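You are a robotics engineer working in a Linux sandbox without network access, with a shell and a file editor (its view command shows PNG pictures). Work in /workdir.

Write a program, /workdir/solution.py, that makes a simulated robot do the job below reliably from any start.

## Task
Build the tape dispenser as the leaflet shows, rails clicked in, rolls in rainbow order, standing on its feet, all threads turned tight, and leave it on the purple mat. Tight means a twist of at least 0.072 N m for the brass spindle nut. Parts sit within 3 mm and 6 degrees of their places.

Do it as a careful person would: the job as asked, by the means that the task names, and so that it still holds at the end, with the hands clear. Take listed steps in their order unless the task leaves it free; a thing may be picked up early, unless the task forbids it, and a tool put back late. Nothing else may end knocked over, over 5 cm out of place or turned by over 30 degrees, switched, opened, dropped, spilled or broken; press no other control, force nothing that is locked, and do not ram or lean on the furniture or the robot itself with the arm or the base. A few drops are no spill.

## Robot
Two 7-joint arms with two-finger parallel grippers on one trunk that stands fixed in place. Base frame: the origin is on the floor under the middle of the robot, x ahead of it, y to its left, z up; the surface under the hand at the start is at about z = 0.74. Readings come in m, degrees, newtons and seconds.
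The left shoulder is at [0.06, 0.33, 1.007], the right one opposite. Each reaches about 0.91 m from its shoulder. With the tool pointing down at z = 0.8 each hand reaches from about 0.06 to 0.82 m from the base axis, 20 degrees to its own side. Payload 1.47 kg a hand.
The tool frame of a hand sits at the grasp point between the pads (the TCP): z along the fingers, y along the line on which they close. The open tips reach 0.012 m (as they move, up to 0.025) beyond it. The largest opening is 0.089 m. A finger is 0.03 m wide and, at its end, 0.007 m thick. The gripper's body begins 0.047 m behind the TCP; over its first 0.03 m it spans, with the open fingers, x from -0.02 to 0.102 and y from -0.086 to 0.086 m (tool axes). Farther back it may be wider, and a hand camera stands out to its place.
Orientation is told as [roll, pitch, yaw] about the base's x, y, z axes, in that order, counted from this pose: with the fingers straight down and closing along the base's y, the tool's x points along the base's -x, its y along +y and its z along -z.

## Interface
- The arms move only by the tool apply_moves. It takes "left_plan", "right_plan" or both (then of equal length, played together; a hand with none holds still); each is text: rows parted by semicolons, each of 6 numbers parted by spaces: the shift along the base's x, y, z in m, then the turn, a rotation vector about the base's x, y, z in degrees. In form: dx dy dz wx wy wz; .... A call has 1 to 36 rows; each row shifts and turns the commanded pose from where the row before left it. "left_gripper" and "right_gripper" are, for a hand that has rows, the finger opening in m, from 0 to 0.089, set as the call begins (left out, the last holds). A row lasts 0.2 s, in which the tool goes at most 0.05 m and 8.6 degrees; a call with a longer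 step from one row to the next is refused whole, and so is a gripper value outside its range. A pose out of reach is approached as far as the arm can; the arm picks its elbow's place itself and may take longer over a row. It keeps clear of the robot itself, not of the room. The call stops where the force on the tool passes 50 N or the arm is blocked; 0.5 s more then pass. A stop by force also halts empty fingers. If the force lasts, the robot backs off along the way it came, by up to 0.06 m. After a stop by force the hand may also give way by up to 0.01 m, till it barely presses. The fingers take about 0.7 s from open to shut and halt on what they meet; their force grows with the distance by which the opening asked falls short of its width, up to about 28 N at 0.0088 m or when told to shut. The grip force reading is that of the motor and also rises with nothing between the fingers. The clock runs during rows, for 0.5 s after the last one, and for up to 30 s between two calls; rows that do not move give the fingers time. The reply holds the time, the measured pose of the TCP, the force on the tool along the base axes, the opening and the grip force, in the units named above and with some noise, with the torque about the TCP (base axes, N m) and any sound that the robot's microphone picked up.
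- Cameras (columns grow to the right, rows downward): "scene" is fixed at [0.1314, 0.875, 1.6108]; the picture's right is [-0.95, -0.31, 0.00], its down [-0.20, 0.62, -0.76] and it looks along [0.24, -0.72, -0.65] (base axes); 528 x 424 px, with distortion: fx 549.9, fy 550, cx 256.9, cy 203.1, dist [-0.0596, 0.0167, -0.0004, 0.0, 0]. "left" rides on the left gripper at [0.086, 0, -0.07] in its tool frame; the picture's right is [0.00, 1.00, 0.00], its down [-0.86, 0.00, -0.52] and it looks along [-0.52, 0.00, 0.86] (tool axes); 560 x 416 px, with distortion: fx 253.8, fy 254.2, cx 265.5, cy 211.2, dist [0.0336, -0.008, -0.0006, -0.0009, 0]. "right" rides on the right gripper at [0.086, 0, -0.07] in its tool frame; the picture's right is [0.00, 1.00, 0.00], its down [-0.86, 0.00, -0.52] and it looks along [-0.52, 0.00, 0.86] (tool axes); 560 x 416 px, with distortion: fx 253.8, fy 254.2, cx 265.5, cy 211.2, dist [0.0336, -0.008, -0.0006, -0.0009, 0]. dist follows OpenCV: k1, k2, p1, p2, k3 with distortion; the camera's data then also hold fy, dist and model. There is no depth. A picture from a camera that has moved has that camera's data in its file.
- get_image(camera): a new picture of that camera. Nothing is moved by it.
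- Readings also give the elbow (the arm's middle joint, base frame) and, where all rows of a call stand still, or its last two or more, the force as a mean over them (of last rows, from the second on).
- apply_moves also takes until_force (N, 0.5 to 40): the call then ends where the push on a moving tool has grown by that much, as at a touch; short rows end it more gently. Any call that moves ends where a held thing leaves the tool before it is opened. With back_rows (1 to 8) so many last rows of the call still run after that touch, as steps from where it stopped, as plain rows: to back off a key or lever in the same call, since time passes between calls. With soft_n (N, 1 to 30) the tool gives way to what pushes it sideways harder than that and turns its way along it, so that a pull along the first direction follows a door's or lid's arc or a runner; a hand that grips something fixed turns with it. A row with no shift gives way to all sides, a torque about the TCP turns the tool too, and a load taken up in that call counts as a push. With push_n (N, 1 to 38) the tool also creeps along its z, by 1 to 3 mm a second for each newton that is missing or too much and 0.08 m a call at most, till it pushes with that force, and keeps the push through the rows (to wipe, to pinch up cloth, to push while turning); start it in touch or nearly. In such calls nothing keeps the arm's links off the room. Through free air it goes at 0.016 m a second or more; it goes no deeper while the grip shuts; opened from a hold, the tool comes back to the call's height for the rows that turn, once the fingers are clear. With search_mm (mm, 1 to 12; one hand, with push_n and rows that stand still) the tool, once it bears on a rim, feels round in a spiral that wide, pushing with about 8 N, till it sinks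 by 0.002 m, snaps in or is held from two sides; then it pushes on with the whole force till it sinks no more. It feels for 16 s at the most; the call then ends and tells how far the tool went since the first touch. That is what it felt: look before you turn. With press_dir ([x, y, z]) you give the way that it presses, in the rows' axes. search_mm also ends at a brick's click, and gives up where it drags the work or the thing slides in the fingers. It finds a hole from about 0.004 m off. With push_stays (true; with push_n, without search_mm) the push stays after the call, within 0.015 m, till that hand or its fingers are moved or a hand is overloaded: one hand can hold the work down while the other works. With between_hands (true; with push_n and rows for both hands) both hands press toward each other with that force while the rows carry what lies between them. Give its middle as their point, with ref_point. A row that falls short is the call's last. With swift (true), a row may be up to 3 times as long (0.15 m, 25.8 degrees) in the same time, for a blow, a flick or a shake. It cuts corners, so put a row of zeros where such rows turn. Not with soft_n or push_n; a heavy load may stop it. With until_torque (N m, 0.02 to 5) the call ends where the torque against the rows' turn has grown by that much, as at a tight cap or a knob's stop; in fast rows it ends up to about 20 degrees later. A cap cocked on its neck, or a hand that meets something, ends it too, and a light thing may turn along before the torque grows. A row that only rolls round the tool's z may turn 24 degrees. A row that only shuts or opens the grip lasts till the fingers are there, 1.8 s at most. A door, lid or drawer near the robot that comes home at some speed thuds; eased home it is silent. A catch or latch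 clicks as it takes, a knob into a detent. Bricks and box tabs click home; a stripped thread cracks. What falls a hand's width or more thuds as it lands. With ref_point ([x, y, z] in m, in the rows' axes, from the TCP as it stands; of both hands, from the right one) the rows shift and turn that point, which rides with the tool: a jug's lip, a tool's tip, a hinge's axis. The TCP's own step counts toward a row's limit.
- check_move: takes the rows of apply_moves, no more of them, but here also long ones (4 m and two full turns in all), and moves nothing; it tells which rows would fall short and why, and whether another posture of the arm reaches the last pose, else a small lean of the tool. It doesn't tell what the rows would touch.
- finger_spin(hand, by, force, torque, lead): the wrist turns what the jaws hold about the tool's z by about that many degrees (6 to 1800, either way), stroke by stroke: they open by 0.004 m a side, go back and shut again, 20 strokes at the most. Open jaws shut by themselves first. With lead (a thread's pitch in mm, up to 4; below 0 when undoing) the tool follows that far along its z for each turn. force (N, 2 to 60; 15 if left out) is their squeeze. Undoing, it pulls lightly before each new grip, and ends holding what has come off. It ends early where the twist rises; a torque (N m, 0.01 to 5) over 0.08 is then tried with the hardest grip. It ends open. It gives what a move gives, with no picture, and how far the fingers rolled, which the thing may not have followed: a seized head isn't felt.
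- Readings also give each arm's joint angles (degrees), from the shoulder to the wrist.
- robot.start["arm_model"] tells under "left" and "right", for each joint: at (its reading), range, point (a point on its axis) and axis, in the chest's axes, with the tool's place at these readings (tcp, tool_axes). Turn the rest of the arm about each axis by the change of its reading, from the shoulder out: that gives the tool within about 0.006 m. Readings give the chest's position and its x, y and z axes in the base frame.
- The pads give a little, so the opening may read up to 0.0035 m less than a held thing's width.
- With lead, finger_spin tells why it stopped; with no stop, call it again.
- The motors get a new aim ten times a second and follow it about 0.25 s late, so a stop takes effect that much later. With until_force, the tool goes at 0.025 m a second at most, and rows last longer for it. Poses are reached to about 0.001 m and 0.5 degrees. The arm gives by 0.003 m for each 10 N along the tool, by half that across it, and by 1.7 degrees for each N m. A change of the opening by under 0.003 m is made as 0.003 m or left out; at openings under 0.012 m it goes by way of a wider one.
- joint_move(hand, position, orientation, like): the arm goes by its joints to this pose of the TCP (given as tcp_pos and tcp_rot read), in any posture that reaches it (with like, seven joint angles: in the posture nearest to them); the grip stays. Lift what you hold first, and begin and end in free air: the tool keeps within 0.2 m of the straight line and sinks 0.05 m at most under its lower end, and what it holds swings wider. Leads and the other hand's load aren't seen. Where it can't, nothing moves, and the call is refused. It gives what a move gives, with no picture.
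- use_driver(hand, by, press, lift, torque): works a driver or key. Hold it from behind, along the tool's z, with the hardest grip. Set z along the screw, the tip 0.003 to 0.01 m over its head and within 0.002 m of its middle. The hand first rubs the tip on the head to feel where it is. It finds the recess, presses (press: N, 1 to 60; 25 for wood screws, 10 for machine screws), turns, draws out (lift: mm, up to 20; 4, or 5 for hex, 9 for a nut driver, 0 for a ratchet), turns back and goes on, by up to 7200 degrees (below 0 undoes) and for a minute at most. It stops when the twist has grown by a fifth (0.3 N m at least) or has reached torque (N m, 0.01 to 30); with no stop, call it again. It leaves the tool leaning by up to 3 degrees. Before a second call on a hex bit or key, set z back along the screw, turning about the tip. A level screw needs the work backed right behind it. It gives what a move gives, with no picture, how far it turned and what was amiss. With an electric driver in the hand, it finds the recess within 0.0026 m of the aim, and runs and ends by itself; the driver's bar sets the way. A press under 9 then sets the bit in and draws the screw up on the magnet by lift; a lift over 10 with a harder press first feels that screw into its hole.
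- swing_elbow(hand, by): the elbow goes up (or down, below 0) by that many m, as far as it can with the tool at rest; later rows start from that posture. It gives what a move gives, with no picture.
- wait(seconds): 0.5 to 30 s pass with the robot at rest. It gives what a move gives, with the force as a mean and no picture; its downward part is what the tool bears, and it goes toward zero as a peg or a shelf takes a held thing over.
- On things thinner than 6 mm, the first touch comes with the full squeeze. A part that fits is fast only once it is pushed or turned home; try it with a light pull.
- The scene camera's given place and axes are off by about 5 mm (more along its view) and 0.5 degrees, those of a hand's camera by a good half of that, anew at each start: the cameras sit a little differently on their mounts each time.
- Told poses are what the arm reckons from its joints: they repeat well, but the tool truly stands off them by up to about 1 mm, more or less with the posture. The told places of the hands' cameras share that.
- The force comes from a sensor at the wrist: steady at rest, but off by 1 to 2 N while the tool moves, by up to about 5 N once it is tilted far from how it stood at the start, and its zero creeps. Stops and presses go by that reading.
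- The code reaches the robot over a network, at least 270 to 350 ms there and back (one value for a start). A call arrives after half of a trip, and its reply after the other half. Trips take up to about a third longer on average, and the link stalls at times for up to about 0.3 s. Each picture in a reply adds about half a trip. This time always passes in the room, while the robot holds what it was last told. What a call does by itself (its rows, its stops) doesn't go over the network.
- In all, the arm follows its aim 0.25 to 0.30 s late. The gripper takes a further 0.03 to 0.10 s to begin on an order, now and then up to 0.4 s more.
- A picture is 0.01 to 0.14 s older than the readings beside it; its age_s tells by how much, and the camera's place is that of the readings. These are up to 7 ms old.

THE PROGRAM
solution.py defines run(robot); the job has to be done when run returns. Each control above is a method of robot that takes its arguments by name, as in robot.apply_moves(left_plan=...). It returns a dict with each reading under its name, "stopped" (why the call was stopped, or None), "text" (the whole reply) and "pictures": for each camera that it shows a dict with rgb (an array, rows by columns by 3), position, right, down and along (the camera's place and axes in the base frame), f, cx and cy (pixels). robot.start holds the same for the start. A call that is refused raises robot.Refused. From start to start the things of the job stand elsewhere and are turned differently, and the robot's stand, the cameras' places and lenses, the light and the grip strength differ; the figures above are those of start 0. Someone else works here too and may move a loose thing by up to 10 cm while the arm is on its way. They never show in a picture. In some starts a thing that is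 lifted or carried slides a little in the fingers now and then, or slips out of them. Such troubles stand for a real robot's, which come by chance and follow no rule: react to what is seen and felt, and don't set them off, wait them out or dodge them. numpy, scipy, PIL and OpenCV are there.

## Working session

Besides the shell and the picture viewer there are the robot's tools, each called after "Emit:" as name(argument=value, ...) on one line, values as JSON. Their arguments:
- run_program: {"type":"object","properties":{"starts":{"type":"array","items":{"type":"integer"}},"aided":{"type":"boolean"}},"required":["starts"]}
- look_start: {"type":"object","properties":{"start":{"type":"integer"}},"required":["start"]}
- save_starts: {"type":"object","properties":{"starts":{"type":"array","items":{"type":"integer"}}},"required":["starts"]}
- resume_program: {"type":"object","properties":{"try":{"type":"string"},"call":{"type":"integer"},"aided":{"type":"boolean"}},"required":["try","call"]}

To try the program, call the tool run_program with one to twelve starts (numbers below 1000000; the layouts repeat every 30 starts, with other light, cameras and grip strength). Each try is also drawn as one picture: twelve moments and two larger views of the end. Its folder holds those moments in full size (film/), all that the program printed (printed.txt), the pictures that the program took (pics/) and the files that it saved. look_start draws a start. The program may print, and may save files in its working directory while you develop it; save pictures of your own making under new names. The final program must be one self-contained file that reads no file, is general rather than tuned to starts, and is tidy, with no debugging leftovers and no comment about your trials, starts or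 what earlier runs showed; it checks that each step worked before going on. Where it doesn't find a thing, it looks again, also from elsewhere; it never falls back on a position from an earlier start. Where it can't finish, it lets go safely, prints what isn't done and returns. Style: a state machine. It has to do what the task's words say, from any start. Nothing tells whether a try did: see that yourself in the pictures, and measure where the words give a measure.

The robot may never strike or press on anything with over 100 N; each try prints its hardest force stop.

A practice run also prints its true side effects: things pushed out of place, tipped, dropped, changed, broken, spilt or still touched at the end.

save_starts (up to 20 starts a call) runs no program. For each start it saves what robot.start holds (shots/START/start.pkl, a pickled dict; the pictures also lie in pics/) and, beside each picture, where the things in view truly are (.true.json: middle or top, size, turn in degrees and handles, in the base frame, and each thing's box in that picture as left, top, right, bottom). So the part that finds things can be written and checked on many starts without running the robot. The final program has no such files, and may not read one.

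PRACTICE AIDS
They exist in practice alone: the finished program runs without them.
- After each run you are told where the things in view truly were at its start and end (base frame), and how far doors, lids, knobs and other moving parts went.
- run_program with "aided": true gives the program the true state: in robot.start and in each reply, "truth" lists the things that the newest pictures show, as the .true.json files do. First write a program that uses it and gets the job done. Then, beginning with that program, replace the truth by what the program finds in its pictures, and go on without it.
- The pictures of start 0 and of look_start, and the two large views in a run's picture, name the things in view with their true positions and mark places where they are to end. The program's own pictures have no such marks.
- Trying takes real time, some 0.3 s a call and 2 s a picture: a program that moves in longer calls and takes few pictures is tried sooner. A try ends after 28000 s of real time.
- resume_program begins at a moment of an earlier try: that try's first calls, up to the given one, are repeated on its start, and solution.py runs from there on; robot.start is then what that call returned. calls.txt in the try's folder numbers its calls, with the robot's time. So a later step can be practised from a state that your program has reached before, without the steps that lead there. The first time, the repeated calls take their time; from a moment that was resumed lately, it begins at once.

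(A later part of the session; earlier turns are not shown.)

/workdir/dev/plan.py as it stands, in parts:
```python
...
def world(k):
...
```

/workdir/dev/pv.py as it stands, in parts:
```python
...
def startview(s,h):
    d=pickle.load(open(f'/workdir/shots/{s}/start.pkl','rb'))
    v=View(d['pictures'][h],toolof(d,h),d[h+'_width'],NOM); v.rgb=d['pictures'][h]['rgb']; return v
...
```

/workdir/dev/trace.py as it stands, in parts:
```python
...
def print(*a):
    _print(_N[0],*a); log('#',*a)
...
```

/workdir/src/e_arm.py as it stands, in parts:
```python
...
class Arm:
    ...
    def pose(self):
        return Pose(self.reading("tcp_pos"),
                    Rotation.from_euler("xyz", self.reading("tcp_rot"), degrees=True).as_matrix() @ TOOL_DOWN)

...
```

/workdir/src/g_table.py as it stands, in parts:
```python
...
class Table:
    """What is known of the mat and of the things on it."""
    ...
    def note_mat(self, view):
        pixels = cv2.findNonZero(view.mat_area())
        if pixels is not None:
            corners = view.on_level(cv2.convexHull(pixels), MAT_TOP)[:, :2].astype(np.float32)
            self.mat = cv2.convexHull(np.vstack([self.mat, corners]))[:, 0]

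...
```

View /workdir/runs/018_start6/film.png

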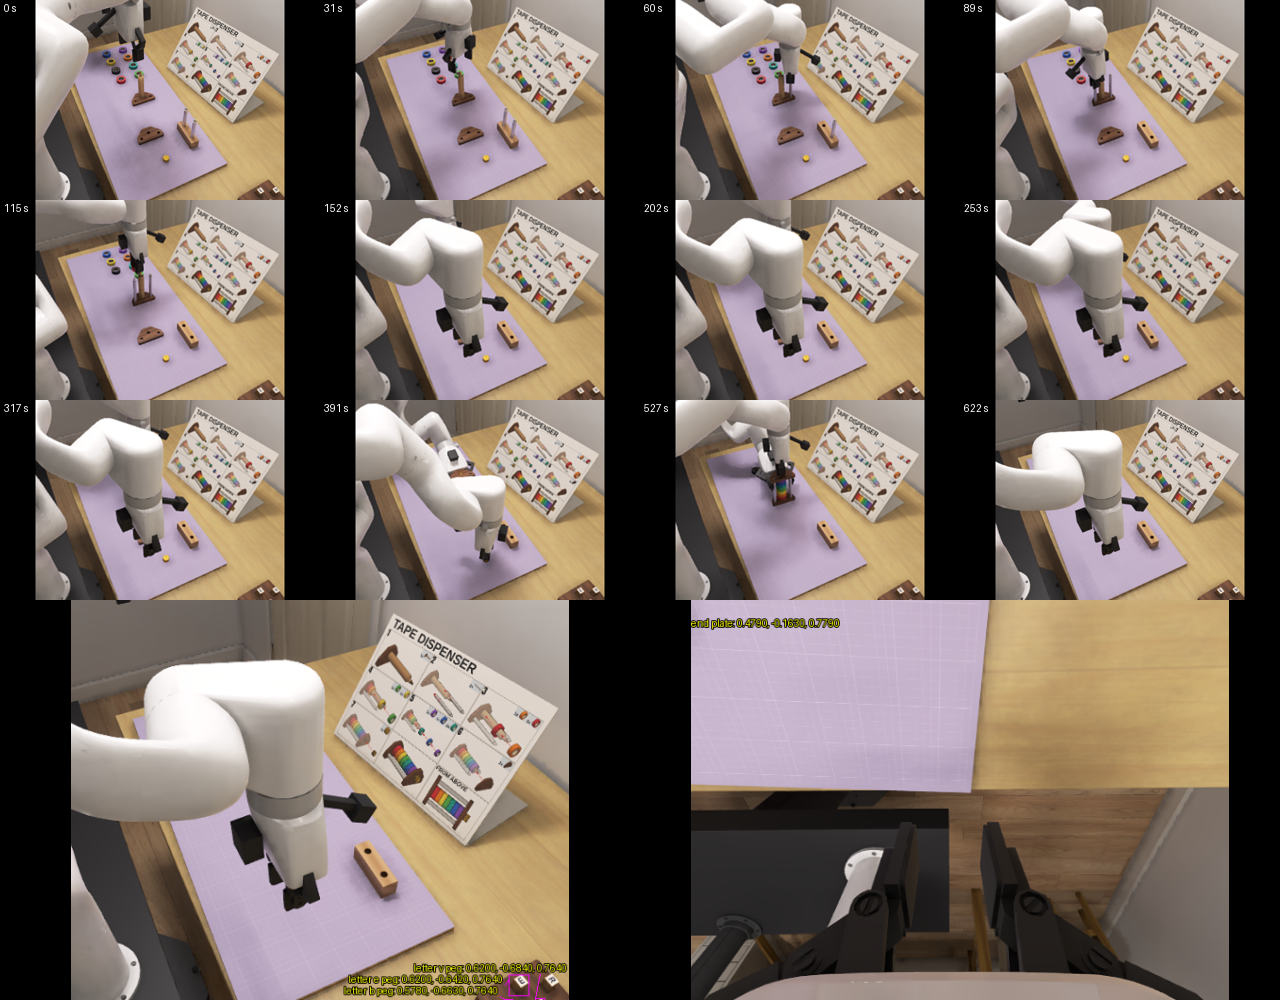

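```bash
cd /workdir && grep -n "" runs/018_start6/trace.txt | sed -n '/BRACE/,$p' | sed -E 's/ q \[[^]]*\]//' | cut -c1-230 | head -90
```

```text
292:== BRACE after call 193 t360 cpu 8
293:194 t364 apply r 15 {} [0.3303, -0.4622, 0.9997] [0.2, 0.0, -179.8] F [0.6, -0.5, 0.5] T [0.07, 0.06, 0.02] w 0.0699 0.0  
294:195 t369 apply l 21 {'left_gripper': 0.089} [0.4865, -0.0355, 0.8731] [0.5, -67.1, -92.6] F [0.1, 0.4, 0.6] T [0.05, -0.04, -0.04] w 0.0888 0.0  
295:196 LOOK left None 
296:   measure frame True 0.87 497 moved [-0.1 -0.9  0. ] 0.2 err [ 0.   0.7 -0.5] yaw -2.0/-2.0 tilt 0/0.0 z [0.752, 0.893]
297:197 t372 apply l 5 {} [0.4846, -0.0778, 0.8556] [0.4, -67.1, -92.2] F [0.1, 0.6, 0.5] T [0.03, -0.03, -0.04] w 0.0888 0.2  
298:198 LOOK left None 
299:   measure frame True 0.88 470 moved [-0.2  0.2  0. ] 0.0 err [ 0.3  0.5 -0.5] yaw -2.0/-2.0 tilt 0/0.0 z [0.752, 0.893]
300:199 t374 apply l 1 {} [0.4846, -0.0776, 0.8557] [0.4, -67.1, -92.2] F [0.0, 0.6, 0.4] T [0.02, -0.04, -0.03] w 0.0888 0.0  
301:200 t376 apply l 7 {'until_force': 8} [0.4824, -0.1102, 0.8415] [0.4, -67.1, -92.2] F [0.1, 0.5, 0.5] T [0.04, -0.04, -0.04] w 0.0888 0.1  
302:201 t382 apply l 4 {'left_gripper': 0.0} [0.4825, -0.1097, 0.842] [0.5, -67.1, -92.3] F [-0.1, 1.0, 0.2] T [0.0, -0.04, -0.02] w 0.0768 27.9  
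303:== FETCH after call 201 t382 cpu 9
304:202 t387 apply r 20 {'right_gripper': 0.036} [0.4324, -0.4045, 0.9349] [0.0, -0.1, -45.0] F [0.9, -0.5, 0.5] T [0.05, 0.12, -0.01] w 0.036 0.1  
305:203 LOOK right None 
306:   measure nut True 0.89 37 moved [-0.9  1.2  0. ] -0.2 err [-0.2 -0.8  0. ] yaw 178.0/-0.1 tilt 0/0.0 z [0.752, 0.766]
307:204 t390 apply r 5 {} [0.4316, -0.4029, 0.8155] [-0.1, -0.2, -45.0] F [0.6, -0.5, 0.6] T [0.06, 0.07, 0.01] w 0.036 0.1  
308:205 LOOK right None 
309:   measure nut True 0.90 62 moved [ 0.1 -1.1  0. ] 2.0 err [-0.3  0.3  0. ] yaw 178.0/1.9 tilt 0/0.0 z [0.752, 0.766]
310:206 t391 apply r 1 {} [0.4319, -0.4042, 0.8154] [-0.1, -0.2, -45.1] F [0.6, -0.4, 0.4] T [0.03, 0.06, 0.02] w 0.036 0.1  
311:207 t394 apply r 7 {'until_force': 8} [0.4318, -0.4042, 0.7804] [-0.1, -0.1, -45.0] F [0.6, -0.3, 0.6] T [0.04, 0.08, 0.01] w 0.036 0.1  
312:208 t396 apply r 4 {'right_gripper': 0.0} [0.4316, -0.4041, 0.7801] [-0.1, -0.2, -45.0] F [0.6, -0.1, 0.7] T [0.02, 0.09, 0.01] w 0.0216 27.8  
313:209 t397 apply r 2 {} [0.4313, -0.4042, 0.7903] [-0.1, -0.2, -45.0] F [0.7, -0.6, 0.0] T [0.08, 0.09, 0.01] w 0.0216 28.0  
314:== FIT after call 209 t397 cpu 9
315:210 t402 apply r 17 {} [0.4994, -0.1046, 0.9375] [-0.3, -0.2, 0.8] F [0.7, -0.3, 0.2] T [0.03, 0.07, 0.02] w 0.0216 27.3  
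316:211 LOOK right nut err [-0.4 -0.4 -0.4] yaw 224.0/47.7 tilt 0/0.2 z [0.909, 0.924]
317:   gauge nut 0.90 40 [-0.7 -0.   0.2] [-0.   0.7  0. ] err [-1.  -0.4 -0.2] yaw 224.0/47.7 tilt 0/0.7 z [0.909, 0.924]
318:   measure frame True 0.76 152 moved [-0.7  0.5  0. ] -0.9 err [ 0.  -1.  -0.5] yaw -3.0/-2.9 tilt 0/0.0 z [0.752, 0.893]
319:212 t403 apply r 1 {} [0.4825, -0.1056, 0.9292] [-0.1, -0.9, 0.3] F [0.6, -0.2, 0.2] T [0.03, 0.07, 0.01] w 0.0216 28.4  
320:213 t404 apply r 2 {} [0.482, -0.1047, 0.9239] [-0.1, -0.9, 0.3] F [0.8, -0.4, 0.1] T [0.04, 0.1, 0.02] w 0.0216 28.0  
321:214 t407 apply r 10 {'until_force': 3} [0.4827, -0.1055, 0.9179] [-0.2, -0.9, 0.3] F [1.7, -0.7, 0.5] T [-0.03, 0.07, 0.01] w 0.0216 27.8 stopped in row 8 (right hand): the force on the tool changed by as much as was asked; th
322:215 t408 apply r 3 {} [0.4827, -0.1051, 0.9178] [-0.2, -0.9, -17.2] F [2.0, -2.0, 2.6] T [-0.11, 0.06, 0.01] w 0.0216 28.3  
323:216 t416 apply r 34 {} [0.4832, -0.1059, 0.9171] [-0.2, -1.0, 73.2] F [0.3, -0.1, 0.2] T [0.05, 0.09, 0.01] w 0.0216 27.3  
324:217 t418 apply r 6 {'until_force': 4} [0.4829, -0.1061, 0.9174] [-0.2, -1.0, 73.4] F [0.3, -0.4, -1.3] T [0.09, 0.06, 0.01] w 0.0216 27.5 stopped in row 5 (right hand): the force on the tool changed by as much as was asked; th
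325:218 t420 apply r 4 {'right_gripper': 0.032} [0.483, -0.1062, 0.9174] [-0.2, -1.0, 73.4] F [0.5, -0.4, 0.2] T [0.05, 0.07, 0.01] w 0.0321 0.1  
326:# The nut is on.
327:== TIGHTEN after call 218 t420 cpu 9
328:219 t421 apply r 4 {'right_gripper': 0.032} [0.4833, -0.105, 0.9132] [0.0, 0.0, 72.9] F [0.6, -0.4, 0.4] T [0.05, 0.06, 0.02] w 0.0321 0.0  
329:220 t424 apply r 12 {} [0.4831, -0.1041, 0.9133] [-0.1, 0.0, -16.6] F [0.6, -0.6, 0.5] T [0.08, 0.09, 0.02] w 0.0321 0.1  
330:221 t427 apply r 4 {'right_gripper': 0.0} [0.4832, -0.105, 0.9138] [-0.2, 0.0, -16.9] F [-0.2, -1.5, 0.8] T [0.04, 0.08, 0.01] w 0.0216 28.1  
331:222 t435 apply r 36 {'until_torque': 0.06} [0.483, -0.1051, 0.9129] [0.2, 0.3, 163.0] F [-0.5, -1.2, 0.5] T [0.03, 0.05, 0.01] w 0.0216 27.6  
332:223 t441 apply r 18 {'until_torque': 0.06} [0.4829, -0.1051, 0.913] [-0.3, 0.2, 73.1] F [0.5, -0.8, 0.5] T [0.04, 0.03, 0.02] w 0.0216 28.0  
333:224 t443 apply r 4 {'right_gripper': 0.032} [0.4833, -0.1048, 0.9138] [0.2, 0.2, 73.2] F [0.7, -0.3, 0.4] T [0.04, 0.08, 0.01] w 0.0315 0.0  
334:225 t446 apply r 12 {} [0.4832, -0.1047, 0.9141] [-0.2, 0.0, -16.8] F [0.7, -0.4, 0.5] T [0.05, 0.07, 0.0] w 0.0315 0.0  
335:226 t448 apply r 4 {'right_gripper': 0.0} [0.4831, -0.1048, 0.9143] [-0.3, 0.0, -17.0] F [0.5, -1.6, 0.7] T [0.04, 0.06, 0.01] w 0.0219 27.7  
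336:227 t456 apply r 36 {'until_torque': 0.06} [0.4832, -0.1047, 0.9139] [0.3, 0.1, 163.1] F [0.0, -1.9, 0.3] T [-0.04, 0.11, 0.02] w 0.0216 28.1  
337:228 t461 apply r 18 {'until_torque': 0.06} [0.483, -0.1048, 0.9136] [-0.3, 0.1, 73.1] F [0.6, -1.0, 0.4] T [0.06, 0.06, 0.0] w 0.0216 28.1  
338:229 t463 apply r 4 {'right_gripper': 0.032} [0.4833, -0.1049, 0.9151] [0.2, -0.1, 73.1] F [0.5, -0.3, 0.5] T [0.03, 0.06, 0.0] w 0.0321 0.0  
339:230 t466 apply r 12 {} [0.4833, -0.105, 0.9148] [0.0, 0.1, -16.9] F [0.7, -0.6, 0.4] T [0.08, 0.1, -0.01] w 0.0321 0.0  
340:231 t468 apply r 4 {'right_gripper': 0.0} [0.4834, -0.105, 0.9149] [0.0, 0.0, -16.9] F [0.4, -1.4, 0.6] T [0.03, 0.07, -0.01] w 0.0216 28.3  
341:232 t481 apply r 36 {'until_torque': 0.06} [0.4834, -0.1048, 0.9148] [0.1, 0.0, 162.9] F [-0.2, -1.6, 0.6] T [-0.03, 0.12, 0.01] w 0.0216 27.8  
342:233 t486 apply r 18 {'until_torque': 0.06} [0.4832, -0.1049, 0.915] [-0.3, 0.2, 73.1] F [0.1, -1.1, 0.4] T [0.04, -0.01, 0.01] w 0.0213 27.7  
343:234 t489 apply r 4 {'right_gripper': 0.032} [0.4828, -0.1044, 0.9157] [-0.2, 0.2, 73.1] F [0.9, -0.5, 0.4] T [0.06, 0.13, 0.0] w 0.0315 0.0  
344:235 t492 apply r 12 {} [0.4836, -0.105, 0.9158] [0.2, 0.1, -16.9] F [0.9, -0.5, 0.2] T [0.06, 0.13, 0.01] w 0.0315 0.0  
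345:236 t494 apply r 4 {'right_gripper': 0.0} [0.4826, -0.1048, 0.9161] [0.1, 0.1, -17.1] F [1.0, -1.5, 0.8] T [0.03, 0.11, 0.0] w 0.0219 28.0  
346:237 t505 apply r 36 {'until_torque': 0.06} [0.4835, -0.105, 0.9154] [0.2, 0.0, 163.2] F [-0.3, -2.2, 0.7] T [0.01, 0.1, 0.0] w 0.0219 27.6  
347:238 t510 apply r 18 {'until_torque': 0.06} [0.4832, -0.1052, 0.9153] [-0.2, -0.1, 73.3] F [0.6, -1.9, 0.2] T [0.05, -0.07, 0.0] w 0.0219 28.4  
348:239 t512 apply r 4 {'right_gripper': 0.032} [0.4831, -0.1047, 0.9164] [-0.2, -0.1, 72.8] F [0.6, -0.7, 0.2] T [0.1, 0.08, 0.01] w 0.0321 0.1  
349:240 t515 apply r 12 {} [0.483, -0.1051, 0.9164] [0.0, -0.2, -16.7] F [0.6, -0.5, 0.1] T [0.07, 0.07, 0.01] w 0.0321 0.0  
350:241 t517 apply r 4 {'right_gripper': 0.0} [0.4829, -0.1051, 0.9166] [0.0, -0.2, -16.9] F [0.4, -1.0, 0.3] T [0.08, 0.04, 0.01] w 0.0216 27.7  
351:242 t527 apply r 36 {'until_torque': 0.06} [0.4832, -0.1051, 0.916] [0.2, 0.3, 163.3] F [0.6, -1.1, 0.5] T [0.1, 0.08, 0.0] w 0.0213 27.3  
352:243 t533 apply r 18 {'until_torque': 0.06} [0.4832, -0.1052, 0.9159] [-0.3, -0.1, 73.1] F [0.3, -0.8, 0.2] T [0.08, 0.03, 0.01] w 0.0213 28.2  
353:244 t535 apply r 4 {'right_gripper': 0.032} [0.4832, -0.1052, 0.9169] [0.1, -0.2, 73.2] F [0.5, -0.6, 0.3] T [0.07, 0.07, 0.0] w 0.0324 0.1  
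354:245 t538 apply r 12 {} [0.4832, -0.1054, 0.9174] [0.2, 0.0, -16.7] F [0.8, -0.7, 0.2] T [0.09, 0.1, 0.01] w 0.0324 0.1  
355:246 t540 apply r 4 {'right_gripper': 0.0} [0.4833, -0.1054, 0.9174] [0.2, 0.0, -16.9] F [0.7, -0.9, 0.5] T [0.09, 0.08, 0.0] w 0.0219 27.7  
356:247 t551 apply r 36 {'until_torque': 0.06} [0.4836, -0.1051, 0.917] [0.2, 0.1, 163.3] F [-0.2, -1.8, 0.8] T [-0.03, 0.13, 0.0] w 0.0219 27.6  
357:248 t556 apply r 18 {'until_torque': 0.06} [0.4834, -0.1047, 0.917] [-0.3, 0.1, 73.1] F [-0.2, -2.1, 0.5] T [0.03, 0.0, 0.0] w 0.0219 27.6  
358:249 t558 apply r 4 {'right_gripper': 0.032} [0.4833, -0.1049, 0.9177] [0.2, -0.1, 73.2] F [0.5, -0.5, 0.3] T [0.05, 0.06, 0.01] w 0.0321 0.2  
359:250 t561 apply r 12 {} [0.4832, -0.1053, 0.918] [0.1, 0.0, -16.7] F [0.6, -0.4, 0.6] T [0.04, 0.07, 0.0] w 0.0321 0.0  
360:251 t563 apply r 4 {'right_gripper': 0.0} [0.4833, -0.1054, 0.9182] [0.1, 0.0, -16.9] F [0.6, -0.9, 0.8] T [0.06, 0.06, 0.01] w 0.0213 27.7  
361:252 t572 apply r 36 {'until_torque': 0.06} [0.4831, -0.1051, 0.9175] [0.1, 0.0, 162.8] F [0.2, -1.1, 0.5] T [0.08, 0.06, 0.0] w 0.0213 28.1  
362:253 t576 apply r 18 {'until_torque': 0.06} [0.4832, -0.1055, 0.9174] [-0.3, -0.2, 91.5] F [0.8, -0.6, 0.5] T [0.12, 0.1, -0.06] w 0.0213 28.3 stopped in row 16 (right hand): the torque grew by the amount asked; the commanded p
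363:254 t578 apply r 4 {} [0.4831, -0.1056, 0.9174] [-0.3, -0.1, 91.1] F [0.6, -1.1, 0.4] T [0.1, 0.13, 0.08] w 0.0213 28.1  
364:255 t580 apply r 4 {} [0.4831, -0.1057, 0.9174] [-0.3, -0.2, 90.2] F [0.5, -1.0, 0.6] T [0.11, 0.07, 0.08] w 0.0213 27.6  
365:256 t581 apply r 4 {} [0.4831, -0.1057, 0.9174] [-0.3, -0.1, 88.8] F [0.6, -0.7, 0.4] T [0.06, 0.07, 0.09] w 0.0213 27.6  
366:257 t583 apply r 4 {} [0.4831, -0.1057, 0.9174] [-0.3, -0.1, 88.0] F [0.6, -0.6, 0.4] T [0.03, 0.08, 0.11] w 0.0213 27.7  
367:258 t585 apply r 4 {} [0.4831, -0.1057, 0.9174] [-0.3, -0.1, 87.1] F [0.7, -0.4, 0.5] T [0.05, 0.06, 0.1] w 0.0213 27.5  
368:259 t586 apply r 4 {} [0.4831, -0.1057, 0.9174] [-0.3, -0.1, 86.1] F [0.8, -0.3, 0.5] T [0.02, 0.1, 0.15] w 0.0213 27.7  
369:260 t588 apply r 4 {'right_gripper': 0.033299999999999996} [0.4831, -0.1057, 0.9174] [-0.3, -0.1, 86.1] F [0.6, -0.4, 0.4] T [0.05, 0.07, 0.01] w 0.0333 0.2  
370:261 t590 apply r 5 {} [0.4825, -0.1053, 0.9776] [-0.4, -0.1, 86.1] F [0.5, -0.5, 0.2] T [0.06, 0.05, 0.0] w 0.0333 0.1  
371:# The nut is tight.
372:== STAND after call 261 t590 cpu 10
373:262 t594 apply r 15 {} [0.3298, -0.4616, 1.0008] [-0.1, 0.1, 179.9] F [0.7, -0.6, 0.4] T [0.08, 0.07, -0.01] w 0.0333 0.1  
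374:263 t599 apply l 20 {} [0.4804, -0.1256, 0.7802] [0.9, 23.1, -92.3] F [0.1, 0.6, -2.1] T [0.05, -0.08, -0.03] w 0.0768 27.6  
375:264 t601 apply l 6 {'until_force': 4} [0.4802, -0.1272, 0.7793] [1.4, 23.1, -92.0] F [-0.3, 0.2, -0.8] T [-0.03, -0.12, -0.03] w 0.0768 27.7 stopped in row 4 (left hand): the force on the tool changed by as much as was asked; 
376:265 t603 apply l 4 {'left_gripper': 0.089} [0.4794, -0.1266, 0.7792] [0.7, 22.8, -92.8] F [-0.2, 0.4, -0.4] T [-0.01, -0.02, -0.02] w 0.0888 0.1  
377:266 t605 apply l 5 {} [0.4777, -0.15, 0.8351] [0.7, 22.8, -92.8] F [-0.2, 0.5, -0.3] T [-0.03, -0.03, -0.03] w 0.0888 0.1  
378:== INSPECT after call 266 t605 cpu 10
379:267 LOOK left None 
380:268 t607 apply l 16 {} [0.4764, -0.1479, 0.9129] [1.0, 22.6, -92.8] F [-0.2, 0.3, -0.4] T [-0.01, -0.02, -0.03] w 0.0888 0.1  ['left hand out of reach, approached as far as the arm can: row 2 (row 2: the arm is stretched; shor
381:# Setback: the left hand did not get through.
```

```bash
cd /workdir && cp -r src old/src_018 && cat > /tmp/m.py <<'E'
exec(open('/workdir/dev/plan.py').read().split("if __name__")[0])
for k in range(30):
    b=world(k); true=b.table.mat; t=Table()
    for h in('left','right'):
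        v=startview(k,h); t.note_mat(v)
    m=t.mat
    print(k,'true',true.min(0).round(2),true.max(0).round(2),'seen',m.min(0).round(2),m.max(0).round(2),'mid err',((m.min(0)+m.max(0))/2-true.mean(0)).round(2), b.left.pose.p.round(2), b.right.pose.p.round(2))
E
python /tmp/m.py
```

```text
0 true [ 0.19 -0.58] [0.58 0.22] seen [ 0.26 -0.58] [0.58 0.22] mid err [ 0.03 -0.  ] [0.45 0.11 1.05] [ 0.39 -0.29  1.06]
1 true [ 0.24 -0.6 ] [0.6  0.19] seen [ 0.29 -0.61] [0.6 0.2] mid err [ 0.02 -0.  ] [0.45 0.1  1.04] [ 0.41 -0.33  1.02]
2 true [ 0.31 -0.49] [0.68 0.31] seen [ 0.3  -0.48] [0.68 0.31] mid err [-0.  0.] [0.44 0.15 1.04] [ 0.37 -0.13  1.08]
3 true [ 0.32 -0.53] [0.7  0.26] seen [ 0.33 -0.54] [0.7  0.26] mid err [ 0. -0.] [0.38 0.09 1.06] [ 0.51 -0.22  1.  ]
4 true [ 0.22 -0.41] [0.58 0.38] seen [ 0.32 -0.41] [0.59 0.39] mid err [0.05 0.  ] [0.5  0.35 1.03] [ 0.45 -0.1   1.04]
5 true [ 0.19 -0.44] [0.59 0.37] seen [ 0.25 -0.44] [0.59 0.37] mid err [ 0.02 -0.  ] [0.39 0.25 1.08] [ 0.43 -0.17  1.01]
6 true [ 0.24 -0.51] [0.63 0.3 ] seen [ 0.27 -0.5 ] [0.64 0.3 ] mid err [0.02 0.  ] [0.44 0.14 1.06] [ 0.41 -0.22  1.09]
7 true [ 0.29 -0.5 ] [0.66 0.3 ] seen [ 0.28 -0.5 ] [0.67 0.3 ] mid err [-0. -0.] [0.42 0.18 1.06] [ 0.41 -0.22  1.08]
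8 true [ 0.37 -0.4 ] [0.75 0.4 ] seen [ 0.36 -0.41] [0.74 0.4 ] mid err [-0.01 -0.  ] [0.41 0.21 1.07] [ 0.44 -0.15  1.  ]
9 true [ 0.25 -0.43] [0.63 0.37] seen [ 0.25 -0.43] [0.63 0.37] mid err [ 0. -0.] [0.36 0.16 1.09] [ 0.45 -0.12  1.04]
10 true [ 0.21 -0.64] [0.59 0.16] seen [ 0.26 -0.64] [0.59 0.16] mid err [ 0.03 -0.  ] [0.46 0.02 1.04] [ 0.4  -0.37  1.09]
11 true [ 0.39 -0.55] [0.75 0.24] seen [ 0.38 -0.56] [0.76 0.25] mid err [ 0. -0.] [0.44 0.14 1.06] [ 0.42 -0.2   1.03]
12 true [ 0.38 -0.49] [0.75 0.31] seen [ 0.37 -0.5 ] [0.76 0.31] mid err [-0. -0.] [0.36 0.16 1.09] [ 0.43 -0.17  1.  ]
13 true [ 0.35 -0.55] [0.73 0.25] seen [ 0.34 -0.56] [0.74 0.26] mid err [-0. -0.] [0.44 0.13 1.  ] [ 0.46 -0.26  0.99]
14 true [ 0.32 -0.49] [0.71 0.31] seen [ 0.32 -0.5 ] [0.71 0.32] mid err [-0.  0.] [0.44 0.14 1.04] [ 0.43 -0.17  1.06]
15 true [ 0.35 -0.64] [0.71 0.16] seen [ 0.34 -0.64] [0.71 0.16] mid err [-0. -0.] [0.38 0.08 1.09] [ 0.47 -0.44  0.99]
16 true [ 0.29 -0.53] [0.66 0.26] seen [ 0.29 -0.53] [0.66 0.26] mid err [0. 0.] [0.43 0.17 1.03] [ 0.42 -0.19  1.01]
17 true [ 0.27 -0.54] [0.63 0.25] seen [ 0.26 -0.55] [0.64 0.25] mid err [-0.  0.] [0.38 0.08 1.07] [ 0.38 -0.26  1.08]
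18 true [ 0.34 -0.59] [0.74 0.22] seen [ 0.34 -0.59] [0.75 0.22] mid err [-0.  0.] [0.46 0.08 1.04] [ 0.45 -0.24  1.01]
19 true [ 0.25 -0.59] [0.66 0.22] seen [ 0.27 -0.58] [0.67 0.24] mid err [0.01 0.01] [0.48 0.11 1.01] [ 0.4  -0.23  1.05]
20 true [ 0.24 -0.46] [0.62 0.34] seen [ 0.27 -0.45] [0.63 0.35] mid err [0.02 0.  ] [0.4  0.23 1.03] [ 0.44 -0.14  1.03]
21 true [ 0.33 -0.53] [0.69 0.26] seen [ 0.32 -0.53] [0.69 0.26] mid err [-0.  0.] [0.43 0.17 1.05] [ 0.41 -0.22  1.07]
22 true [ 0.37 -0.6 ] [0.74 0.2 ] seen [ 0.36 -0.6 ] [0.75 0.2 ] mid err [0. 0.] [0.46 0.06 1.01] [ 0.4  -0.24  1.06]
23 true [ 0.3  -0.53] [0.7  0.28] seen [ 0.3  -0.52] [0.69 0.28] mid err [-0.  0.] [0.54 0.23 0.99] [ 0.41 -0.21  1.09]
24 true [ 0.3  -0.48] [0.68 0.32] seen [ 0.29 -0.48] [0.67 0.32] mid err [-0.01 -0.  ] [0.37 0.13 1.09] [ 0.42 -0.19  1.01]
25 true [ 0.25 -0.48] [0.65 0.32] seen [ 0.25 -0.49] [0.65 0.33] mid err [-0. -0.] [0.41 0.2  1.08] [ 0.37 -0.12  1.07]
26 true [ 0.3  -0.53] [0.67 0.27] seen [ 0.29 -0.53] [0.67 0.27] mid err [0. 0.] [0.45 0.1  0.99] [ 0.43 -0.28  1.09]
27 true [ 0.29 -0.55] [0.66 0.25] seen [ 0.28 -0.55] [0.66 0.25] mid err [-0. -0.] [0.37 0.12 1.08] [ 0.45 -0.28  0.99]
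28 true [ 0.35 -0.47] [0.72 0.33] seen [ 0.35 -0.47] [0.73 0.33] mid err [ 0.01 -0.  ] [0.44 0.16 1.02] [ 0.57 -0.27  1.  ]
29 true [ 0.37 -0.49] [0.76 0.31] seen [ 0.37 -0.49] [0.77 0.32] mid err [0. 0.] [0.36 0.15 1.09] [ 0.45 -0.22  1.09]
```

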